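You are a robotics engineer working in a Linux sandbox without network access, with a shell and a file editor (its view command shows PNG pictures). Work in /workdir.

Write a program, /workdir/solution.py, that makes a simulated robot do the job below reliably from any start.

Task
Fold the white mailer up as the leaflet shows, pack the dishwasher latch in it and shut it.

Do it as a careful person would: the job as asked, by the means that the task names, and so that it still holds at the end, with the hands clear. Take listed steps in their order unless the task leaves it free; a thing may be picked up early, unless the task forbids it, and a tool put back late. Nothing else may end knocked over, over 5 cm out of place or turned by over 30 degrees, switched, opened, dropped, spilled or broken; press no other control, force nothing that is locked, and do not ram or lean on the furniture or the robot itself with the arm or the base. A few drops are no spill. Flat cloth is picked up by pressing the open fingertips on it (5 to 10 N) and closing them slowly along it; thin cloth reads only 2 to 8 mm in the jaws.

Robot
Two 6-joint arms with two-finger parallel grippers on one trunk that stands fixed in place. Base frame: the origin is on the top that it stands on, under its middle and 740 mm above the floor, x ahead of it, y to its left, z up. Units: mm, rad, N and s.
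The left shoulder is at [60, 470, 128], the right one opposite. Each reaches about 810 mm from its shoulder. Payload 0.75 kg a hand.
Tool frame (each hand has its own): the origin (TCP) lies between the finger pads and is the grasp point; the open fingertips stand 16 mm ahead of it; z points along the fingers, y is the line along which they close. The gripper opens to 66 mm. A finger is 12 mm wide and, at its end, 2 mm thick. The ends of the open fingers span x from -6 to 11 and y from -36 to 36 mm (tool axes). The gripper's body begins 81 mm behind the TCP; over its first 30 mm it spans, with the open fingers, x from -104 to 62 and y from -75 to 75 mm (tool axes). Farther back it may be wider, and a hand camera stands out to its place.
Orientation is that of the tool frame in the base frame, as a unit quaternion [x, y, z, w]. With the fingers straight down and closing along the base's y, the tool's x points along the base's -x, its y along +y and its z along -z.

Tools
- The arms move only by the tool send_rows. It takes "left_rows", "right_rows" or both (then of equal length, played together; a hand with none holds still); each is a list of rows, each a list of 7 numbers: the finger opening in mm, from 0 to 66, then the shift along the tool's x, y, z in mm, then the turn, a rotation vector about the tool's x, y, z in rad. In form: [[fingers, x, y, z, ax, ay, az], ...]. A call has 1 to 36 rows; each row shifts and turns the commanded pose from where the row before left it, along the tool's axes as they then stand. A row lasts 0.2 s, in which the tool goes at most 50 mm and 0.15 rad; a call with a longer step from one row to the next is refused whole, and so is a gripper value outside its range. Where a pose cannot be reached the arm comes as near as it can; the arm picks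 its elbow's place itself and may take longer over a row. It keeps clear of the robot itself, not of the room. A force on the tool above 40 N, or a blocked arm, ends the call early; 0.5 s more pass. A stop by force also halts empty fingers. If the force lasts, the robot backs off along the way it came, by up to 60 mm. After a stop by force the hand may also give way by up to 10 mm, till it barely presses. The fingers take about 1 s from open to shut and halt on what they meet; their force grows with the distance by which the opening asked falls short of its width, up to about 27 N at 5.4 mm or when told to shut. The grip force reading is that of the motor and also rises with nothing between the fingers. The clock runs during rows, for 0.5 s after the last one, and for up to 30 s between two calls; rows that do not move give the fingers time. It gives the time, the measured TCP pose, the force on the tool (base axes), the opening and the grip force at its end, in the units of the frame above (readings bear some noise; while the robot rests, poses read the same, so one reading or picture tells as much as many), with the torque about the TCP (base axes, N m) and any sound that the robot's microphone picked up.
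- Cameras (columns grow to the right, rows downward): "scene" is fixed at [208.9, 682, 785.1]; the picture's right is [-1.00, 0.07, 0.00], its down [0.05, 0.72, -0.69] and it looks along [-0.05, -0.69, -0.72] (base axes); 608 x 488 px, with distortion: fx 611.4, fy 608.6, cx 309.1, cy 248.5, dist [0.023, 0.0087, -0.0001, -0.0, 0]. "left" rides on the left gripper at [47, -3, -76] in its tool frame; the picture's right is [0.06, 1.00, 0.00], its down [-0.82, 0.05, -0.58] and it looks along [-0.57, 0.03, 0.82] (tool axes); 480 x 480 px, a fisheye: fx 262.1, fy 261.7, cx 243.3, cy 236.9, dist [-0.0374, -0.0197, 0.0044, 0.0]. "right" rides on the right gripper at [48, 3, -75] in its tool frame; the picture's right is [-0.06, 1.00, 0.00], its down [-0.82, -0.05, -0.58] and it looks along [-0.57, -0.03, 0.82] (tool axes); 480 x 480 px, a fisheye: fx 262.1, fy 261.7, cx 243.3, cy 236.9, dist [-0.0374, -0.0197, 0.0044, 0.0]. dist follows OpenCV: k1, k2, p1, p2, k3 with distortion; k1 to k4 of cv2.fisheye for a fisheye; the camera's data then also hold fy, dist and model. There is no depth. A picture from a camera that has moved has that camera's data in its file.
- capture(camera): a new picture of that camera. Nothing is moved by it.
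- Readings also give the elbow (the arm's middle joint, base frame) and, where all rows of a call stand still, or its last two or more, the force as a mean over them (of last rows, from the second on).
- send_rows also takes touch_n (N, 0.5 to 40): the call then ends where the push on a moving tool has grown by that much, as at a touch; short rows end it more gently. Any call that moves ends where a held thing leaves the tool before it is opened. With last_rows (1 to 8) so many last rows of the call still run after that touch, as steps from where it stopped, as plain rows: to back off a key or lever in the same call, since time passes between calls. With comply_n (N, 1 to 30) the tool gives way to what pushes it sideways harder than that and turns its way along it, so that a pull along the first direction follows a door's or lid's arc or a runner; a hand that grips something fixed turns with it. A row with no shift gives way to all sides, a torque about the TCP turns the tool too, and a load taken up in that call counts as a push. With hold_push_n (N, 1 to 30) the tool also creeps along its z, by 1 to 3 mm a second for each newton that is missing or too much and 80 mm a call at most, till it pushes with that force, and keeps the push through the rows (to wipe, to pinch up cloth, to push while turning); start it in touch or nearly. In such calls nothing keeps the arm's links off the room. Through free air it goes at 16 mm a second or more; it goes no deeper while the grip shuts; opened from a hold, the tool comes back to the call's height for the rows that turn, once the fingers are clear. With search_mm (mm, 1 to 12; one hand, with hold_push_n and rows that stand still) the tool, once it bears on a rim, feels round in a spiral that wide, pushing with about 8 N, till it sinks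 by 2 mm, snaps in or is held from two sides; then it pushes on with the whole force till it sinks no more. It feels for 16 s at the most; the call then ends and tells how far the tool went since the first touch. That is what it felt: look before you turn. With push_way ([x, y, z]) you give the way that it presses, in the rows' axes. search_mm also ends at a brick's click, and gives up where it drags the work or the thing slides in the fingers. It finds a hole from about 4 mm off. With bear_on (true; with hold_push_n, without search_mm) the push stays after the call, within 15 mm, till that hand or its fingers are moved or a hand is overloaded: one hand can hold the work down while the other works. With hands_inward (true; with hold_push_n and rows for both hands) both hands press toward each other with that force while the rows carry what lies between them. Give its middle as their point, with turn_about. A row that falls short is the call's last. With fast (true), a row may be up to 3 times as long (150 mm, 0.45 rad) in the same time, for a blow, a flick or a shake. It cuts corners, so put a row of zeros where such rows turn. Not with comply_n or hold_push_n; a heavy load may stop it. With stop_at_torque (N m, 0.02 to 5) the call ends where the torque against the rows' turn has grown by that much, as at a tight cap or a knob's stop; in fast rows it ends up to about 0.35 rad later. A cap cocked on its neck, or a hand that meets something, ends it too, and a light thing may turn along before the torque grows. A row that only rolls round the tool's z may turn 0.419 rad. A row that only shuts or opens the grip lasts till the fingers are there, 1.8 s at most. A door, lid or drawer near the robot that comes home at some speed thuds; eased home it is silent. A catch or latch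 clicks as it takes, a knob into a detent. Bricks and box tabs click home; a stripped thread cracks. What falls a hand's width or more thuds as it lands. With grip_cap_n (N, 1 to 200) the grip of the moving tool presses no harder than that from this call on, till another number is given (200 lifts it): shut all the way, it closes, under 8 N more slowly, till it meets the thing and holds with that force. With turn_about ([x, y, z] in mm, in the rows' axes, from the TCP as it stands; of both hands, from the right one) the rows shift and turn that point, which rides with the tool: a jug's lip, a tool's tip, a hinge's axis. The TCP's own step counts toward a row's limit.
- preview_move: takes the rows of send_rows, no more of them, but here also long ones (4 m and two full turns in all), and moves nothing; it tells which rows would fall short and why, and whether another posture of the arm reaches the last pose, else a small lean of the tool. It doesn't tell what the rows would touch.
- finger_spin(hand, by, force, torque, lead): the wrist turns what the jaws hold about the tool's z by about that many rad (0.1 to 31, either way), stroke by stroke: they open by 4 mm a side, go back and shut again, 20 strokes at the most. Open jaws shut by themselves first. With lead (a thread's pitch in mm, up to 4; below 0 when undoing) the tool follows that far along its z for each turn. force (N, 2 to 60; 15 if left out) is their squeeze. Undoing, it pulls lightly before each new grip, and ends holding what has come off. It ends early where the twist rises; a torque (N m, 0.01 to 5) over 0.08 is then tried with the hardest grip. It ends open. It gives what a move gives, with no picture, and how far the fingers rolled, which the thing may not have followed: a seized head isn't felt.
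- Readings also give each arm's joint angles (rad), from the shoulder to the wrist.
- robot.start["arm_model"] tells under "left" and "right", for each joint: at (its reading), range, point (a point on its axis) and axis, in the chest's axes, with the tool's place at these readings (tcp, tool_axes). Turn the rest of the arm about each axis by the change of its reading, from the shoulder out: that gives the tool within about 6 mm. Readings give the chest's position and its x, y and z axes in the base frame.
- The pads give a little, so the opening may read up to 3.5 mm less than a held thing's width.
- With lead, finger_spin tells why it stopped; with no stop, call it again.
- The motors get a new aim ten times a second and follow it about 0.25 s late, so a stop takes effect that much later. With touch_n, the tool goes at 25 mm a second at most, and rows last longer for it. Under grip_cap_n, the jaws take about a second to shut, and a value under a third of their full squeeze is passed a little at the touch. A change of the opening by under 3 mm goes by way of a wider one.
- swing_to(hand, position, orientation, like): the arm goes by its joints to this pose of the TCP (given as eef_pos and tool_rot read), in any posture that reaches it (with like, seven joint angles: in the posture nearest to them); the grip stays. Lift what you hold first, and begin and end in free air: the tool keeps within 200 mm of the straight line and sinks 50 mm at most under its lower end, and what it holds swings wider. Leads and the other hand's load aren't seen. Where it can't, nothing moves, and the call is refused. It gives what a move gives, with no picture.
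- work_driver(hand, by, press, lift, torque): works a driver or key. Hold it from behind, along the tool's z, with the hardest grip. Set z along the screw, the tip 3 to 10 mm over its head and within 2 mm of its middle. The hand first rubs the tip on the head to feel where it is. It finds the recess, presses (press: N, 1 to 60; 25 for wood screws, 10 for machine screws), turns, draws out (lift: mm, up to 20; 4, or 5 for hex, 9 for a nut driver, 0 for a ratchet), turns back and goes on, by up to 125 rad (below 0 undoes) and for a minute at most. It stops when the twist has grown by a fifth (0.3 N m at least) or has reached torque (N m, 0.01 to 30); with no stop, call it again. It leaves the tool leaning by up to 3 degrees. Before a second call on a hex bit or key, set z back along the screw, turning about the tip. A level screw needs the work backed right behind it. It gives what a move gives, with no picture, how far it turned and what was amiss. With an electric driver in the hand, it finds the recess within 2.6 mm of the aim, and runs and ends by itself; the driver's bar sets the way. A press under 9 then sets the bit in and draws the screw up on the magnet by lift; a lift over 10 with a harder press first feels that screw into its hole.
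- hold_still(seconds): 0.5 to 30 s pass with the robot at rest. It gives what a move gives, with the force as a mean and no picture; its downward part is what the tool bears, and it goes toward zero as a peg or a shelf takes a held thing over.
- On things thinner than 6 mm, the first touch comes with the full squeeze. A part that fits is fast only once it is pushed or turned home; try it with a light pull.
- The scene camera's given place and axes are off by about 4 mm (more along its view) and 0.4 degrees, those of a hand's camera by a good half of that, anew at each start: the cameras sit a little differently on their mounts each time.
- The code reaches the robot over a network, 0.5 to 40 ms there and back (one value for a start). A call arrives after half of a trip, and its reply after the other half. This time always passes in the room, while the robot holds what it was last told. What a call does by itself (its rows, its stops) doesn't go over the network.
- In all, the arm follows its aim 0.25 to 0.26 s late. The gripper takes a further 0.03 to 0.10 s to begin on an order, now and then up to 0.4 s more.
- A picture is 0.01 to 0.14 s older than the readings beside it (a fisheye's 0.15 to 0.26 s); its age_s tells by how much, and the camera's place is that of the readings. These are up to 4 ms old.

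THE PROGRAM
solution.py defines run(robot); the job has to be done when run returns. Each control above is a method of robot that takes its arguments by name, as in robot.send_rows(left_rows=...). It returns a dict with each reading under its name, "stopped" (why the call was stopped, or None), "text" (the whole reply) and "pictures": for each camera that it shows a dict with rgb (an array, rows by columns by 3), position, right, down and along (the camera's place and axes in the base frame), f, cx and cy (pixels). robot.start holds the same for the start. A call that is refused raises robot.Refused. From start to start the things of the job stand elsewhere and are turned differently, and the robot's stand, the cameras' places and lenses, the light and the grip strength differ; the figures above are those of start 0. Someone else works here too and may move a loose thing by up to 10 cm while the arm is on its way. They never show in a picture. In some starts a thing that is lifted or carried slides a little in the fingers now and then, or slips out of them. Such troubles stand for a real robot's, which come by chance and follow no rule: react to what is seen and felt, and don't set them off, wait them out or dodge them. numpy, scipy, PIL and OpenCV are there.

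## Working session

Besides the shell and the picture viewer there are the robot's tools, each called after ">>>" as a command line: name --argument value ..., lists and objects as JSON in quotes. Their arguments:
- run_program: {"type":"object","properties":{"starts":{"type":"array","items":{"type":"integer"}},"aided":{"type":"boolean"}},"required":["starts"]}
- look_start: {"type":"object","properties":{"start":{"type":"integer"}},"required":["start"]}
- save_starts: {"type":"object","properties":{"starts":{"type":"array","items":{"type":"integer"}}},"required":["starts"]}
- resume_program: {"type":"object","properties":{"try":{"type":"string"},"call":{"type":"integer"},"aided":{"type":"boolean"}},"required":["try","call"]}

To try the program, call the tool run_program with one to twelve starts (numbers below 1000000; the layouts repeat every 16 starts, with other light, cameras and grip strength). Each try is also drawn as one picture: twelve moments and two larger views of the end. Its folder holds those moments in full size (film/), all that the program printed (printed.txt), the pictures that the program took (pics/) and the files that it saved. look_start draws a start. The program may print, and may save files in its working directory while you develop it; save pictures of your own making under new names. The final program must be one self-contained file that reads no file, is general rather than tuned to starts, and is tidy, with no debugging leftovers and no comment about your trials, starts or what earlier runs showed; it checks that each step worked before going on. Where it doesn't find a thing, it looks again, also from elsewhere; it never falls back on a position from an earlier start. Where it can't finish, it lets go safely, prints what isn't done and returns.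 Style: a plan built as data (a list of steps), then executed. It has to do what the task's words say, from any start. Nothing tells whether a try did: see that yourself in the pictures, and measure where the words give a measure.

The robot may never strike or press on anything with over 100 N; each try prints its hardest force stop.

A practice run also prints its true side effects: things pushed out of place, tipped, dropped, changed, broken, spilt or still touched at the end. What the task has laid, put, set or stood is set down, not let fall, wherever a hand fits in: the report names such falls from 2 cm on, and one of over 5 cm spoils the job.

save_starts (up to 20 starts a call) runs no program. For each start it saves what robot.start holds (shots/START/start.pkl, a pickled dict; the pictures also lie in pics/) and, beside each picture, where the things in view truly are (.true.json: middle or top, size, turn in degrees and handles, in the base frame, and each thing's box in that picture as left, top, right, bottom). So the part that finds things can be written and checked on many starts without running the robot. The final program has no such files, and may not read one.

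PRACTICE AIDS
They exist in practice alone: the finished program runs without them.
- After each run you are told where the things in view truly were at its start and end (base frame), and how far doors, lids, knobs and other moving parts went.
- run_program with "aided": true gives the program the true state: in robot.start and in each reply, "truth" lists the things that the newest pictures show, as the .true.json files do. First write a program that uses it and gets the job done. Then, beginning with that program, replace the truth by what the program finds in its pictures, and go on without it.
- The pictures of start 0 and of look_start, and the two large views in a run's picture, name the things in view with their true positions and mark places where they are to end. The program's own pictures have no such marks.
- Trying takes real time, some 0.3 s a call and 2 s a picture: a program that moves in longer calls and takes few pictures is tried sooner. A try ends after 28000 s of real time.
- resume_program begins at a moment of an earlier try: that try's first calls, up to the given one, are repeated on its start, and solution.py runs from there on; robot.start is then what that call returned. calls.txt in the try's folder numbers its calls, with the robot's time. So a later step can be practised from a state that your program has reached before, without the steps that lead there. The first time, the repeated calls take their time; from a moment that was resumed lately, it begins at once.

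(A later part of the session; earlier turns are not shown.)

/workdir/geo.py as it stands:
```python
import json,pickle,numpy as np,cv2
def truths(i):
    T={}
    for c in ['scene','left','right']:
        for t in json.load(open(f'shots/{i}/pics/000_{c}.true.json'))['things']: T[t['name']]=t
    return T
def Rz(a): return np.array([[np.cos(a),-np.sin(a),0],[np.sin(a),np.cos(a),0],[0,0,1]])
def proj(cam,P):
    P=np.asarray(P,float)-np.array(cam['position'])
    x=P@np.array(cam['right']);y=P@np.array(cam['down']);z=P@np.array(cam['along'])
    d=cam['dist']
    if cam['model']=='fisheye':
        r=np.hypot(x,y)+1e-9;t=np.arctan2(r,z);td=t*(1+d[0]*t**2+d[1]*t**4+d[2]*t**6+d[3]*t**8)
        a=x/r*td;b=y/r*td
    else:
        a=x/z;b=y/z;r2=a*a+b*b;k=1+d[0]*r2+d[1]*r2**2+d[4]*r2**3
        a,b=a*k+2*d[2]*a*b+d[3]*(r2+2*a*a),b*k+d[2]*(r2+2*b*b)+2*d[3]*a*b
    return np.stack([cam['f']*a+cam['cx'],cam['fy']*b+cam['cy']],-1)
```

```bash
cd /workdir; tail -n 30 runs/074_start66/log.txt | cut -c1-260; echo; tail -n 20 runs/074_start76/log.txt | cut -c1-260; cat mk.sh; cat dry2.py; cat src/dv.py
```

```text
     go 465 n(-1 1 -2)g0.0 (200 -34 -25) FE-90 O-90 F86 T-81 I-98 BE-90 B91 FE+89 O+90 W-97 T+85 BE+90 I+95
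     go 466 n(1 3 1)g0.0 (200 -34 -25) FE-90 O-90 F86 T-81 I-98 BE-90 B92 FE+89 O+90 W-97 L-3 T+85 BE+90 I+95 W+156
     go 468 n(-1 1 -0)g0.0 (200 -34 -25) FE-90 O-90 F86 T-81 I-98 BE-90 B91 FE+89 O+90 W-97 T+85 BE+90 I+95 W+94
     go 469 f(0 -0 0)g0.0 (199 -36 -25) FE-90 O-90 F86 T-81 I-98 BE-90 B91 FE+89 O+90 W-97 T+85 BE+90 I+95 W+94
   saw 477 q0.95 err (-4.8 1.5 0.5) I+88/95 T-89/81 I-89/98 | true (199 -36 -25) FE-90 O-90 F86 T-81 I-98 BE-90 B91 FE+89 O+90 W-97 T+85 BE+90 I+95 W+94
-- 20 pack the latch, after call 477 
   latch 477 0.19 (169 -14 -18) true [97.0, 273.0, 12.0, -6.0]
   latch 477 0.10 (169 -10 -114) true [97.0, 273.0, 12.0, -6.0]
   latch 481 0.62 (90 274 -9) true [97.0, 273.0, 12.0, -6.0]
   latch 484 0.38 (50 327 -6) true [55.0, 331.0, 12.0, -5.0]
   FAILED 485 the left hand cannot reach (199 -36 -25) FE-90 O-90 F86 T-81 I-98 BE-90 B91 FE+89 O+90 W-97 T+85 BE+90 I+95 W+94
   saw 496 q0.94 err (-4.8 1.5 0.7) I+87/95 T-89/81 I-89/98 | true (199 -36 -25) FE-90 O-90 F86 T-81 I-98 BE-90 B91 FE+89 O+90 W-97 T+85 BE+90 I+95 W+94
-- 20 pack the latch, after call 496 
   latch 496 0.18 (169 -16 -21) true [55.0, 331.0, 12.0, -5.0]
   latch 496 0.11 (169 -10 -114) true [55.0, 331.0, 12.0, -5.0]
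   latch 502 0.64 (45 334 -5) true [55.0, 331.0, 12.0, -5.0]
   latch 502 0.42 (-12 49 -25) true [55.0, 331.0, 12.0, -5.0]
   latch 505 0.56 (46 332 -3) true [55.0, 331.0, 12.0, -5.0]
   SHORT 506 left hand out of reach, approached as far as the arm can: row 2 (row 2: the arm would meet the robot's body; short by 6.0 mm and 0.0 rad)
   SHORT 510 left hand out of reach, approached as far as the arm can: row 1 (row 1: the arm would meet the robot's body; short by 9.0 mm and 0.017 rad)
   FAILED 510 a pose is out of reach (199 -36 -25) FE-90 O-90 F86 T-81 I-98 BE-90 B91 FE+89 O+90 W-97 T+85 BE+90 I+95 W+94
   saw 521 q0.95 err (-5.1 1.8 0.7) I+87/95 T-89/81 I-89/98 | true (199 -36 -25) FE-90 O-90 F86 T-81 I-98 BE-90 B91 FE+90 O+90 W-97 T+85 BE+90 I+95 W+94
-- 20 pack the latch, after call 521 
   latch 521 0.17 (169 -14 -18) true [55.0, 331.0, 12.0, -5.0]
   latch 521 0.13 (169 -10 -114) true [55.0, 331.0, 12.0, -5.0]
   latch 525 0.54 (47 333 -3) true [55.0, 331.0, 12.0, -5.0]
   SHORT 526 left hand out of reach, approached as far as the arm can: row 2 (row 2: the arm would meet the robot's body; short by 6.0 mm and 0.0 rad)
   SHORT 530 left hand out of reach, approached as far as the arm can: row 1 (row 1: the arm would meet the robot's body; short by 8.0 mm and 0.0 rad)
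   FAILED 530 a pose is out of reach (199 -36 -25) FE-90 O-90 F86 T-81 I-98 BE-90 B91 FE+90 O+90 W-97 T+85 BE+90 I+95 W+94
-- end after call 536 (199 -36 -25) FE-90 O-90 F86 T-81 I-98 BE-90 B91 FE+90 O+90 W-97 T+85 BE+90 I+95 W+94

   SHORT 496 left hand out of reach, approached as far as the arm can: row 1 (row 1: the arm would meet the robot's body; short by 13.0 mm and 0.017 rad)
   FAILED 496 a pose is out of reach (192 -35 -24) FE-90 I-97 T-82 O-90 F88 BE-90 B91 FE+90 W-95 O+90 T+85 I+94 BE+90 W+92
   saw 507 q0.95 err (2.0 -0.8 -0.1) T-89/82 I-89/97 | true (192 -35 -24) FE-90 I-97 T-82 O-90 F88 BE-90 B91 FE+90 W-95 O+90 T+85 I+94 BE+90 W+92
-- 20 pack the latch, after call 507 
   latch 507 0.08 (169 -23 -33) true [11.0, 317.0, 12.0, 133.0]
   latch 507 0.12 (169 -11 -114) true [11.0, 317.0, 12.0, 133.0]
   latch 511 0.66 (19 315 -45) true [11.0, 317.0, 12.0, 133.0]
   SHORT 512 left hand out of reach, approached as far as the arm can: row 4 (row 4: the arm would meet the robot's body; short by 7.0 mm and 0.0 rad)
   SHORT 516 left hand out of reach, approached as far as the arm can: row 1 (row 1: the arm would meet the robot's body; short by 6.0 mm and 0.0 rad)
   SHORT 520 left hand out of reach, approached as far as the arm can: row 1 (row 1: the arm would meet the robot's body; short by 7.0 mm and 0.017 rad)
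   SHORT 524 left hand out of reach, approached as far as the arm can: row 1 (row 1: the arm would meet the robot's body; short by 13.0 mm and 0.017 rad)
   FAILED 524 a pose is out of reach (192 -35 -24) FE-90 I-97 T-82 O-90 F88 BE-90 B91 FE+90 W-95 O+90 T+85 I+94 BE+90 W+92
   saw 535 q0.95 err (1.8 -0.8 -0.2) T-89/82 I-89/97 | true (192 -35 -24) FE-90 I-97 T-82 O-90 F88 BE-90 B91 FE+90 W-95 O+90 T+85 I+94 BE+90 W+92
-- 20 pack the latch, after call 535 
   latch 535 0.06 (169 -17 -21) true [11.0, 317.0, 12.0, 133.0]
   latch 535 0.13 (169 -11 -114) true [11.0, 317.0, 12.0, 133.0]
   latch 539 0.65 (18 316 -45) true [11.0, 317.0, 12.0, 133.0]
   SHORT 540 left hand out of reach, approached as far as the arm can: row 4 (row 4: the arm would meet the robot's body; short by 8.0 mm and 0.0 rad)
   FAILED 540 a pose is out of reach (192 -35 -24) FE-90 I-97 T-82 O-90 F88 BE-90 B91 FE+90 W-95 O+90 T+85 I+94 BE+90 W+92
-- end after call 546 (192 -35 -24) FE-90 I-97 T-82 O-90 F88 BE-90 B91 FE+90 W-95 O+90 T+85 I+94 BE+90 W+92
#!/bin/bash
# mk.sh final | mk.sh TRUTH(0/1) STOP_AT [RESUME state file, @ = start number]
cd /workdir
cat src/p1.py src/p2.py src/p2b.py src/p3.py > solution.py
[ "$1" = final ] && exit
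r=None; [ -n "$3" ] && r="'/workdir/$3'" && python3 -c "
import pickle,glob
print('resume at',[(f.split('/')[-2],pickle.load(open(f,'rb'))['call']) for f in sorted(glob.glob($r.replace('@','*')))])"
echo "TRUTH=$1; STOP_AT=${2:-99}; RESUME=$r" >> solution.py; cat src/dv.py >> solution.py
"""dry2.py START [edge]: the plan against a kinematic fake robot"""
import sys,pickle,os,numpy as np,coll,model
from geo import truths
exec(''.join(open(f'/workdir/src/{f}.py').read() for f in('p1','p2','p3')))
JOINT_GIVE=JOINT_GIVE*0
def _grid(p):
    a,b=p.min(0),p.max(0); g=np.stack(np.meshgrid(*[np.linspace(a[i]+.01,b[i]-.01,int((b[i]-a[i])/6)+2) for i in(0,1)]),-1).reshape(-1,2); g=g[model.inside(p,g)]; return np.c_[g,np.full(len(g),1.5)]
GRID={n:_grid(p.outline) for n,p in PANELS.items()}
LOW=[]
class Fake:
    class Refused(Exception): pass
    def __init__(s,i):
        s.start=pickle.load(open(f'/workdir/shots/{i}/start.pkl','rb')); s.r=dict(s.start,text='',heard='click'); s.n=0; s.tag=''
        s.q={h:np.delete(s.r[h+'_joint angles'],2) for h in SIDE}; s.cmd={h:forward(h,s.q[h]) for h in SIDE}; s.shape=None
    def set(s,h,near=None):
        sol=inverse(h,*s.cmd[h])
        if not sol: print(s.tag,'cmd out of reach',h,s.cmd[h][0]); return
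        q=nearest(sol,s.q[h] if near is None else near); q=q+slack(h,q)[0]; s.q[h]=q; p,R=forward(h,q)
        s.r[h+'_eef_pos']=p.tolist(); s.r[h+'_tool_rot']=Rotation.from_matrix(R).as_quat().tolist(); s.r[h+'_joint angles']=np.insert(q,2,0).tolist()
    def check(s,out,hands,card):
        def note(k,v,lim):
            if v[0]<lim: out[k]=min(out.get(k,(99,)),v)
        a={h:(*forward(h,s.q[h]),s.r[h+'_finger_gap']) for h in SIDE}; note('hands',coll.hands(*a['left'],*a['right']),10)
        for h in hands:
            p,R,g=a[h]; _,_,names,B=coll.cl(g); note(h[0]+' table',coll.table(p,R,g),5)
            pole=np.array([[-.27*z,0,z] for z in range(0,500,15)]); d=(coll.sdf((pole-p)@R,B).min(1)-np.where(pole[:,2]<110,55,30)); note(h[0]+' pole',(d.min(),'@%d'%pole[d.argmin(),2]),15)
            if not card:
                note(h[0]+' sing',(abs(np.degrees(s.q[h][4])),''),10); note(h[0]+' limit',(np.degrees(leeway(s.q[h])),str(np.minimum(s.q[h]-LIMITS[:,0],LIMITS[:,1]-s.q[h]).argmin())),6)
                P=coll.cl(g)[0]@R.T+p; LOW.extend((s.tag,*x) for x in P[P[:,2]<28][::7]); continue
            F=panel_frames(job.place,s.shape or job.shape)
            for n,P in GRID.items():
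                Q=(P@F[n][1].T+F[n][0]-p)@R; Q=Q[np.linalg.norm(Q-[0,0,-60],axis=1)<200]
                if len(Q): d=coll.sdf(Q,B).min(0)-1.5; note(h[0]+' '+n,(d.min(),names[d.argmin()]),15)
    def tell(s,kind,out):
        if out: print(f'  {s.tag} {kind} {s.n}:','; '.join(f'{k} {v[1]} {v[0]:.0f}' for k,v in out.items()))
    def send_rows(s,**kw):
        s.n+=1; out={}; hands=[h for h in SIDE if h+'_rows' in kw]
        for i in range(len(kw[hands[0]+'_rows'])):
            for h in hands:
                r=kw[h+'_rows'][i]; assert np.linalg.norm(r[1:4])<=50 and np.linalg.norm(r[4:])<=.15,r
                p,R=s.cmd[h]; s.cmd[h]=(p+R@r[1:4],R@rot(r[4:])); s.set(h); s.r[h+'_finger_gap']=r[0]
            if i%2: s.check(out,hands,False); 'pack' in s.tag and s.check(out,hands,True)
        s.tell('rows',out); return dict(s.r)
    def swing_to(s,hand,position,orientation,like):
        s.n+=1; q0=s.q[hand]; s.cmd[hand]=(np.array(position),Rotation.from_quat(orientation).as_matrix()); s.set(hand,np.delete(like,2)); q1=s.q[hand]; out={}
        a,b=forward(hand,q0)[0],forward(hand,q1)[0]
        for f in np.linspace(0,1,14)[1:]:
            s.q[hand]=q0+f*(q1-q0); s.check(out,[hand],True); p=forward(hand,s.q[hand])[0]
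            if min(a[2],b[2])-p[2]>45: out['sinks']=(min(a[2],b[2])-p[2],'')
            t=np.clip((p-a)@(b-a)/((b-a)@(b-a)+1e-9),0,1)
            if np.linalg.norm(a+t*(b-a)-p)>180: out['wide']=(np.linalg.norm(a+t*(b-a)-p),'')
        s.tell(f'SWING {hand[0]}',out); return dict(s.r)
    def hold_still(s,seconds): s.n+=1; return dict(s.r)
i=int(sys.argv[1]); f=Fake(i); T=truths(i); job=Job(f); m,l=T['white mailer'],T['dishwasher latch']
job.place=Place(*m['centre'][:2],(m['yaw']+90)%360-180); job.latch=Place(*l['centre'][:2],(l['yaw']+135)%180-135); job.edge=float(sys.argv[2]); job.places=[job.place]; job.series=[[]]
require=lambda c,t:None if c or not('reach' in t or 'limit' in t or 'no view' in t) else (_ for _ in()).throw(Failed(t))
Job.shots=lambda job,*h:[None]; latch_on_table=lambda job,s,near=None:job.latch; latch_in_box=lambda job:job.latch is None; track=lambda shots,edge,place,e,b:(place,e)
N=[0]
def add_sightings(job,shots): N[0]+=1; return np.zeros(1)
def _fm(job): survey(job,0); calibration_series(job,CALIBRATION_VIEWS)
PLAN[0]=PLAN[0]._replace(action=_fm)
_look=Job.look
def _lk(job,*a):
    f.shape=job.expected; _look(job,*a); f.shape=None
Job.look=_lk
last=int(sys.argv[3]) if len(sys.argv)>3 else 99
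for k,step in enumerate(PLAN[:last]):
    f.tag=f'{k} {step.action.__name__}'; N[0]=0
    try: perform(job,step)
    except Failed as e: print('FAIL',f.tag,e)
    if N[0]: print(' ',f.tag,N[0],'views')
print('dry done',f.n,'calls'); pickle.dump(LOW,open('/workdir/tmp/low.pkl','wb'))


# ======== DEV wrapper
import pickle as _pk, time as _tm, os as _os
if RESUME: RESUME=RESUME.replace('@',re.search(r'start(\d+)',_os.getcwd())[1])
_LOG=open('log.txt','a')
def log(*a): print(*a,file=_LOG,flush=True)
_NAMES={'front wall':'front','back wall':'back','lid':'lid','tuck flap':'tuck'}
for _s,_k in(('left','-'),('right','+')):
    for _a,_b in(('front ear','front ear'),('back ear','back ear'),('outer wall','outer'),('wall top','top'),('inner wall','inner'),('lid wing','wing')): _NAMES[f'{_s} {_a}']=_b+_k
_AB=lambda k:''.join(w[0] for w in k.rstrip('+-').split()).upper()+k[len(k.rstrip('+-')):] if k not in('tuck',) else 'Tk'
def _sh(s): return ' '.join(f'{_AB(k)}{v:.0f}' for k,v in s.items() if abs(v)>=2.5)
def _I(v,d=0): return '('+' '.join(f'{x:.{d}f}' for x in v)+')'
class _Robot:
    def __init__(s,robot,base): s.robot=robot; s.n=base; s.start=robot.start; s.Refused=robot.Refused; s.place=None; s.shape={}; s.latch=None; s.tilt=0; s.fresh=set(); s.see(robot.start)
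    def see(s,r):
        for t in r.get('truth') or []:
            n=t['name']
            if n=='white mailer': s.place=np.array([*t['centre'][:2],(t['yaw']+90)%360-180]); s.tilt=t.get('tilt',0)
            elif n=='dishwasher latch': s.latch=[*t['centre'],t['yaw']]
            elif n[13:] in _NAMES and 'now' in t: s.shape[_NAMES[n[13:]]]=t['now']
    def __getattr__(s,k):
        def f(**kw):
            s.n+=1
            try: r=getattr(s.robot,k)(**kw)
            except s.Refused as e: log('   refused',s.n,k,str(e)[:150]); raise
            s.see(r)
            if r.get('stopped'): log('   STOP',s.n,r['stopped'][:120])
            open('texts.txt','a').write(f'## {s.n} {k}\n'+r.get('text','').split('truth')[0][:1500]+'\n')
            if 'out of reach' in r.get('text',''): log('   SHORT',s.n,re.search('.*out of reach.*',r['text'])[0][:150])
            if r.get('heard'): log('   heard',s.n,r['heard'])
            return r
        return f
_D=dict(looks=[],off=np.zeros(3),n=0)
def _state(job): return (_I(job.robot.place)+(f' t{job.robot.tilt}' if job.robot.tilt else '')+' '+_sh(job.robot.shape)) if job.robot.place is not None else ''
_go=Job.go
def _go2(job,speed=120,**paths):
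    _go(job,speed,**paths)
    M=Rz(job.place.yaw); log('     go',job.robot.n,*[r[0]+_I(M.T@job.arms.arm[job.hand(r)].miss()*[1,job.side,1])+f'g{job.gap(r):.1f}' for r in paths],_state(job))
Job.go=_go2
_track=track
def track(shots,edge,place,*guesses):
    job=_D['job']; R=job.robot; t0=_tm.time()
    rec=dict(call=R.n,title=_D['title'],place=tuple(place),guesses=guesses,true=(R.place,dict(R.shape)),edge=job.edge,shots=[(s.arm.hand,s.q,s.arm.offsets,s.arm.mount,s.lens) for s in shots])
    _pk.dump(rec,open(f'look{R.n:03d}.pkl','wb'))
    found=_track(shots,edge,place,*guesses); q=track.quality
    if R.place is None: log('   saw',R.n,'q%.2f'%q,found and _I(found[0])+' '+_sh(found[1])); return found
    err=np.subtract(found[0],R.place) if found else np.full(3,99); bad={k:(v,R.shape[k]) for k,v in (found[1] if found else {}).items() if k in R.shape and abs(v-R.shape[k])>7}
    log('   saw',R.n,'q%.2f'%q,'err',_I(err,1),*[f'{_AB(k)}{a:.0f}/{b:.0f}' for k,(a,b) in bad.items()],'| true',_state(job))
    if TRUTH and (abs(err-_D['off']).max()>6 or any(abs(a-b)>25 for a,b in bad.values())):
        log('   OVERRIDE'); return Place(*(R.place+_D['off'])),{**guesses[0],**R.shape}
    return found
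_cs=calibration_series
def calibration_series(job,views):
    n=len(sum(job.series,[]))
    try: _cs(job,views)
    finally:
        _,m=calibrate(job.arms.arm,job.series,job.places)
        log('   calib',len(m),'views, misfit max %.1f'%m.max(),_I(job.place,1),*[_I(np.degrees(a.offsets),1) for a in job.arms.arm.values()])
        if job.robot.place is not None: _D['off']=np.subtract(job.place,job.robot.place); log('   err',_I(_D['off'],1))
_sl=search_latch
def search_latch(shot,near=None,*a,**k):
    r=_sl(shot,near,*a,**k); _pk.dump(dict(shots=[(shot.arm.hand,shot.q,shot.arm.offsets,shot.arm.mount,shot.lens)],near=near and tuple(near),true=_D['job'].robot.latch),open(f'latch{_D["job"].robot.n:03d}{shot.arm.hand[0]}{abs(shot.q[0]):.2f}.pkl','wb')); log('   latch',_D['job'].robot.n,'%.2f'%r[0],_I(r[1]),'true',_D['job'].robot.latch); return r
_perform=perform
def perform(job,step):
    i=[s is step for s in PLAN].index(True); _D['title']=step.title
    if i==STOP_AT: raise SystemExit
    log(f'-- {i} {step.title}, after call {job.robot.n}',f'edge {job.edge}' if i==1 else '')
    _pk.dump(dict(call=job.robot.n,place=job.place and tuple(job.place),shape=job.shape,latch=job.latch and tuple(job.latch),edge=job.edge,off=_D['off'],places=[tuple(p) for p in job.places],
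        series=[[(g.shot.arm.hand,g.shot.q,g.shot.given,g.camera,g.weight) for g in s] for s in job.series],cal={h:(a.offsets,a.mount) for h,a in job.arms.arm.items()}),open(f'state{i:02d}.pkl','wb')) if not _os.path.exists(f'state{i:02d}.pkl') else None
    try: _perform(job,step)
    except Failed as e: log('   FAILED',job.robot.n,e,_state(job)); raise
_rec=recover
def recover(job,*a):
    try: _rec(job,*a)
    except Failed as e: log('   RECOVER FAILED',job.robot.n,e); raise
_init=Job.__init__
def _init2(job,robot):
    _init(job,robot); _D['job']=job
    if RESUME:
        S=_pk.load(open(RESUME,'rb')); job.robot.n=S['call']
        job.place=S['place'] and Place(*S['place']); job.shape=S['shape']; job.latch=S['latch'] and Place(*S['latch']); job.edge=S['edge']; _D['off']=S['off']; job.places=[Place(*p) for p in S['places']]
        for h,a in job.arms.arm.items(): a.offsets,a.mount=S['cal'][h]
        def mk(h,q,given,cam,w): s=Shot.__new__(Shot); s.arm,s.q,s.given=job.arms.arm[h],q,given; return Sighting(s,cam,w)
        job.series=[[mk(*g) for g in s] for s in S['series']]
        job.expected=job.shape; job.arms.settle()
Job.__init__=_init2
_run=run
def run(robot):
    global perform
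    first=int(RESUME[-6:-4]) if RESUME else 0; inner=perform
    perform=lambda job,step: inner(job,step) if [s is step for s in PLAN].index(True)>=first else None
    try: _run(_Robot(robot,0))
    except SystemExit: pass
    log('-- end after call',_D['job'].robot.n,_state(_D['job']))
```

```bash
cd /workdir; ls runs/074_start66 runs/074_start66/film | head -80; grep -A12 -E '^## (505|506|510) ' runs/074_start66/texts.txt | cut -c1-300 | head -70
```

```text
runs/074_start66:
calls.txt
film
film.png
latch076l0.63.pkl
latch076l0.79.pkl
latch076r0.71.pkl
latch076r0.79.pkl
latch477l0.78.pkl
latch477r0.64.pkl
latch481l1.42.pkl
latch484l1.41.pkl
latch496l0.79.pkl
latch496r0.64.pkl
latch502l0.79.pkl
latch502r0.80.pkl
latch505l1.67.pkl
latch521l0.79.pkl
latch521r0.64.pkl
latch525l1.66.pkl
log.txt
look092.pkl
look147.pkl
look162.pkl
look193.pkl
look208.pkl
look233.pkl
look260.pkl
look293.pkl
look304.pkl
look319.pkl
look344.pkl
look373.pkl
look417.pkl
look422.pkl
look440.pkl
look457.pkl
look477.pkl
look496.pkl
look521.pkl
pics
printed.txt
solution.py
state00.pkl
state01.pkl
state02.pkl
state03.pkl
state04.pkl
state05.pkl
state06.pkl
state07.pkl
state08.pkl
state09.pkl
state10.pkl
state11.pkl
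state12.pkl
state13.pkl
state14.pkl
state15.pkl
state16.pkl
state17.pkl
state18.pkl
state19.pkl
state20.pkl
texts.txt

runs/074_start66/film:
00_0s.png
01_35s.png
02_70s.png
03_93s.png
04_132s.png
05_190s.png
06_298s.png
07_448s.png
08_617s.png
09_724s.png
10_845s.png
11_977s.png
## 505 capture
taken
## 506 send_rows
time_s: 951.8
left_eef_pos: [50.1, 327.5, 108.0]
left_tool_rot: [0.025, 1.0, -0.011, 0.007]
left_ft_force: [-0.5, -0.8, 2.0]
left_wrist_torque: [0.06, -0.01, 0.03]
left_finger_gap: 66.0
left_finger_force: 0.1
left_joint angles: [1.66, -0.702, 0.0, 2.569, -0.014, 1.253, 1.613]
left_elbow: [73.1, 617.9, 396.2]
left hand out of reach, approached as far as the arm can: row 2 (row 2: the arm would meet the robot's body; short by 6.0 mm and 0.0 rad)
right_eef_pos: [252.3, -228.0, 323.2]
right_tool_rot: [-0.029, 0.993, -0.003, -0.111]
--
## 510 send_rows
time_s: 954.6
left_eef_pos: [49.9, 325.9, 106.6]
left_tool_rot: [0.025, 1.0, -0.013, 0.007]
left_ft_force: [-1.0, 0.0, 2.8]
left_wrist_torque: [0.06, -0.07, 0.06]
left_finger_gap: 66.0
left_finger_force: 0.1
left_joint angles: [1.662, -0.696, 0.0, 2.571, -0.016, 1.243, 1.616]
left_elbow: [72.9, 616.0, 395.9]
left hand out of reach, approached as far as the arm can: row 1 (row 1: the arm would meet the robot's body; short by 9.0 mm and 0.017 rad)
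right_eef_pos: [252.2, -228.5, 323.3]
right_tool_rot: [-0.028, 0.993, -0.003, -0.112]
```

```bash
cd /workdir; grep -h "SHORT" runs/*/log.txt | grep -c body; grep -n "def search_latch" -A42 src/p2*.py | cut -c1-200; python3 - <<'E'
import sys
from geo import truths
for i in range(16):
    T=truths(i); print(i,[(k,[round(x) for x in v['centre']],v.get('yaw')) for k,v in T.items() if 'centre' in v and not k.startswith('white mailer')])
E
```

```text
37
src/p2.py:205:def search_latch(shot, near=None, within=110, ignored=0):
src/p2.py-206-    """The latch's dark body, anywhere on the table or, more finely, near a place."""
src/p2.py-207-    evidence = shot.free * (2 * (1 - shot.wood) * (1 - ignored) * np.clip((0.7 - shot.light) / 0.1, 0, 1) - 1)
src/p2.py-208-    if near is None:
src/p2.py-209-        return search(shot, evidence, [LATCH], 3., LATCH_HEIGHT / 2, range(-135, 45, 10), LEFT_PART)
src/p2.py-210-    return search(shot, evidence, [LATCH], 1.5, LATCH_HEIGHT, range(-135, 45, 3),
src/p2.py-211-                  [(v - within, v + within) for v in near[:2]])
src/p2.py-212-
src/p2.py-213-
src/p2.py-214-def table_edge(shots):
src/p2.py-215-    """x of the table's edge ahead of the robot, or None."""
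src/p2.py-216-    xs, ys = np.arange(180., 520), np.arange(-400., 300, 10)
src/p2.py-217-    ends = []
src/p2.py-218-    for shot in shots:
src/p2.py-219-        wood, free = (shot.from_above(image, xs, ys) for image in (shot.wood, shot.free))
src/p2.py-220-        wood = cv2.blur(wood, (1, 15))
src/p2.py-221-        fall = (wood[:-16] - wood[16:]) * (cv2.erode(free, np.ones((31, 1)))[8:-8] > 0.9)
src/p2.py-222-        beyond = np.cumsum(wood[::-1], 0)[::-1][16:]
src/p2.py-223-        ends += [xs[8 + i] for j, i in enumerate(fall.argmax(0)) if fall[i, j] > 0.7 and beyond[i, j] < 20]
src/p2.py-224-    ends = np.array(ends)
src/p2.py-225-    agreeing = max((ends[abs(ends - end) < 5] for end in ends), key=len, default=[])
src/p2.py-226-    return np.median(agreeing) if len(agreeing) >= 20 else None
src/p2.py-227-
src/p2.py-228-
src/p2.py-229-Sighting = namedtuple('Sighting', 'shot camera weight')
src/p2.py-230-
src/p2.py-231-
src/p2.py-232-def sight_blank(shot, guesses):
src/p2.py-233-    """The camera's pose in the flat blank's frame, fitted to the blank's edges; None if they are not seen."""
src/p2.py-234-    brightness = np.log(shot.blue + 25)
src/p2.py-235-    clear = shot.free - cv2.dilate(cv2.morphologyEx(shot.dark, cv2.MORPH_OPEN, np.ones((13, 13))), np.ones((5, 5)))
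src/p2.py-236-    nudges = np.diag([0.1] * 3 + [0.001] * 3)
src/p2.py-237-    damping = np.diag([1 / 6] * 3 + [25] * 3) ** 2
src/p2.py-238-
src/p2.py-239-    def moved(camera, step):
src/p2.py-240-        return rot(step[3:]) @ camera[0] + step[:3], rot(step[3:]) @ camera[1]
src/p2.py-241-
src/p2.py-242-    def refine(camera, reaches):
src/p2.py-243-        for reach in reaches:
src/p2.py-244-            pixels = shot.project(EDGE_POINTS, camera)
src/p2.py-245-            t = shot.project(EDGE_POINTS + np.cross(EDGE_NORMALS, [0, 0, 0.5]), camera) - pixels
src/p2.py-246-            normal = np.stack([-t[:, 1], t[:, 0]], 1) / (np.linalg.norm(t, axis=1)[:, None] + 1e-9)
src/p2.py-247-            normal *= np.sign((normal * (shot.project(EDGE_POINTS + EDGE_NORMALS / 2, camera) - pixels)).sum(1))[:, None]
0 [('dishwasher latch', [146, 270, 12], -144.0)]
1 [('dishwasher latch', [149, 223, 12], -95.0)]
2 [('dishwasher latch', [97, 273, 12], -6.0)]
3 [('dishwasher latch', [182, 199, 12], 51.0)]
4 [('dishwasher latch', [124, -192, 12], 49.0), ('mailer leaflet', [459, 30, 133], -106.0)]
5 [('dishwasher latch', [57, 242, 12], -146.0)]
6 [('dishwasher latch', [170, 201, 12], -95.0)]
7 [('dishwasher latch', [11, 198, 12], -119.0)]
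8 [('dishwasher latch', [155, 166, 12], -10.0)]
9 [('dishwasher latch', [283, 200, 12], 150.0)]
10 [('dishwasher latch', [75, 308, 12], 117.0)]
11 [('dishwasher latch', [194, 173, 12], -146.0)]
12 [('dishwasher latch', [60, 148, 12], 100.0)]
13 [('dishwasher latch', [105, 213, 12], -47.0)]
14 [('dishwasher latch', [162, 182, 12], -111.0)]
15 [('dishwasher latch', [102, 274, 12], 56.0)]
```

```bash
cd /workdir; grep -h -B1 -A0 "SHORT" runs/074_start76/log.txt | head -5; grep -A11 -E '^## (48[0-9]|512|516|520|524) send' runs/074_start76/texts.txt | grep -E '##|left_eef|left_joint|out of' | cut -c1-200; cat coll.py | head -40; sed -n 1,30p src/p2.py | cut -c1-160; grep -n LEFT_PART src/*.py
```

```text
   latch 483 0.66 (20 316 -45) true [11.0, 317.0, 12.0, 133.0]
   SHORT 484 left hand out of reach, approached as far as the arm can: row 4 (row 4: the arm would meet the robot's body; short by 7.0 mm and 0.0 rad)
   SHORT 488 left hand out of reach, approached as far as the arm can: row 1 (row 1: the arm would meet the robot's body; short by 7.0 mm and 0.0 rad)
   SHORT 492 left hand out of reach, approached as far as the arm can: row 1 (row 1: the arm would meet the robot's body; short by 6.0 mm and 0.0 rad)
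   SHORT 496 left hand out of reach, approached as far as the arm can: row 1 (row 1: the arm would meet the robot's body; short by 13.0 mm and 0.017 rad)
## 480 send_rows
left_eef_pos: [95.7, 293.8, 126.1]
left_joint angles: [1.37, -0.525, 0.0, 2.407, 0.0, 1.295, 0.585]
## 484 send_rows
left_eef_pos: [23.7, 319.5, 81.4]
left_joint angles: [1.801, -0.553, 0.0, 2.585, 0.005, 1.143, 1.019]
left hand out of reach, approached as far as the arm can: row 4 (row 4: the arm would meet the robot's body; short by 7.0 mm and 0.0 rad)
## 487 send_rows
left_eef_pos: [24.0, 319.3, 81.1]
left_joint angles: [1.801, -0.552, 0.0, 2.585, 0.003, 1.143, 1.021]
## 488 send_rows
left_eef_pos: [23.9, 317.6, 79.0]
left_joint angles: [1.801, -0.55, 0.0, 2.592, 0.003, 1.124, 1.021]
left hand out of reach, approached as far as the arm can: row 1 (row 1: the arm would meet the robot's body; short by 7.0 mm and 0.0 rad)
## 512 send_rows
left_eef_pos: [24.3, 318.6, 80.9]
left_joint angles: [1.801, -0.552, 0.0, 2.587, 0.002, 1.138, 1.023]
left hand out of reach, approached as far as the arm can: row 4 (row 4: the arm would meet the robot's body; short by 7.0 mm and 0.0 rad)
## 516 send_rows
left_eef_pos: [23.9, 317.7, 77.7]
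left_joint angles: [1.801, -0.545, 0.0, 2.594, 0.002, 1.119, 1.023]
left hand out of reach, approached as far as the arm can: row 1 (row 1: the arm would meet the robot's body; short by 6.0 mm and 0.0 rad)
## 520 send_rows
left_eef_pos: [23.8, 316.3, 76.4]
left_joint angles: [1.803, -0.541, 0.0, 2.597, 0.002, 1.107, 1.026]
left hand out of reach, approached as far as the arm can: row 1 (row 1: the arm would meet the robot's body; short by 7.0 mm and 0.017 rad)
## 524 send_rows
left_eef_pos: [23.2, 315.4, 73.7]
left_joint angles: [1.803, -0.532, 0.0, 2.602, 0.002, 1.091, 1.028]
left hand out of reach, approached as far as the arm can: row 1 (row 1: the arm would meet the robot's body; short by 13.0 mm and 0.017 rad)
"""offline clearance model of the two hands"""
import numpy as np, kin
def boxes(gap):
    B={'rail':((-35,-75,-105),(25,75,-72)),'block':((-112,-30,-140),(-35,30,-79)),'eye':((25,-20,-110),(66,20,-66)),'wrist':((-35,-35,-235),(35,35,-105))}
    for s in(1,-1):
        for k,d in enumerate(range(0,88,8)):
            w=min(6+d*.29,26); a=gap/2+d*.07; t=gap/2+2+min(d,70)*.42; y=sorted((s*a,s*t))
            B[f'finger{s}_{k}']=((2.5-w,y[0],16-d-8),(2.5+w,y[1],16-d))
    return list(B),np.array(list(B.values()),float)
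def cloud(gap):
    names,B=boxes(gap); P=[];N=[]
    for n,(a,b) in zip(names,B):
        g=np.stack(np.meshgrid(*[np.linspace(a[i],b[i],max(2,int((b[i]-a[i])/10)+2)) for i in range(3)]),-1).reshape(-1,3)
        g=g[((g==a)|(g==b)).any(1)]; P.append(g); N+=[n]*len(g)
    return np.vstack(P),np.array(N)
_C={}
def cl(gap):
    k=int(gap/3+.5)*3
    if k not in _C: _C[k]=(*cloud(k),*boxes(k))
    return _C[k]
def sdf(P,B):
    c=B.mean(1); h=(B[:,1]-B[:,0])/2; d=abs(P[:,None]-c)-h
    return np.linalg.norm(np.maximum(d,0),axis=2)+np.minimum(d.max(2),0)
def hands(pl,Rl,gl,pr,Rr,gr):
    P,N,_,_=cl(gl); _,_,names,B=cl(gr)
    Q=(P@Rl.T+pl-pr)@Rr; k=np.linalg.norm(Q-[0,0,-90],axis=1)<220
    if not k.any(): return 99,''
    d=sdf(Q[k],B); i,j=np.unravel_index(d.argmin(),d.shape); return d[i,j],f'L.{N[k][i]}-R.{names[j]}'
def table(p,R,g):
    P,N,_,_=cl(g); k=P[:,2]<-15; z=P[k]@R[2]+p[2]; return z.min(),N[k][z.argmin()]


# ---------------------------------------------------------------- the mailer
# Its frame has the origin under the middle of the base, x toward the front wall and z up.
# A name's + or - tells the side (y). A shape maps panel names to hinge angles.

CARD = 3
Panel = namedtuple('Panel', 'parent hinge axis outline')
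Place = namedtuple('Place', 'x y yaw')


def blank():
    panels = {}

    def add(name, parent, hinge, axis, outline):
        panels[name] = Panel(parent, np.array([*hinge, CARD / 2]), np.array([*axis, 0.]), np.array(outline, float))

    def both(half):
        return half + [(x, -y) for x, y in half[::-1]]

    notch = [tuple([107, 0] + 10.3 * heading(180 - a)) for a in (15, 40, 65, 90)]
    add('base', None, (0, 0), (0, 1), both([(56.5, 90), (56.5, 93.4), (-56.5, 93.4), (-56.5, 90)]))
    add('front', 'base', (56.5, 0), (0, -1), both(notch + [(107, 90), (56.5, 90)]))
    add('back', 'base', (-56.5, 0), (0, 1), both([(-56.5, 90), (-107.7, 90), (-107.7, 82)]))
    add('lid', 'back', (-107.7, 0), (0, 1), both([(-107.7, 82), (-218, 82), (-218, 76.5)]))
    add('tuck', 'lid', (-218, 0), (0, 1),
        both([(-218, 76.5), (-245, 76.5), (-253.5, 73.5), (-259.5, 67.5), (-262, 59)]))
    ear = [(59.5, 90), (104, 90), (103, 116), (88.5, 141), (62.5, 141), (59.5, 138)]
    tabs = [(53.5, 151.1), (51, 198.5), (40, 198.5), (39, 201.5), (20, 201.5), (19, 198.5)]
    for s, side in ((1, '+'), (-1, '-')):
src/p2.py:108:WORKTOP, LEFT_PART = ((-60, 480), (-480, 480)), ((-60, 480), (-200, 400))
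src/p2.py:209:        return search(shot, evidence, [LATCH], 3., LATCH_HEIGHT / 2, range(-135, 45, 10), LEFT_PART)
```

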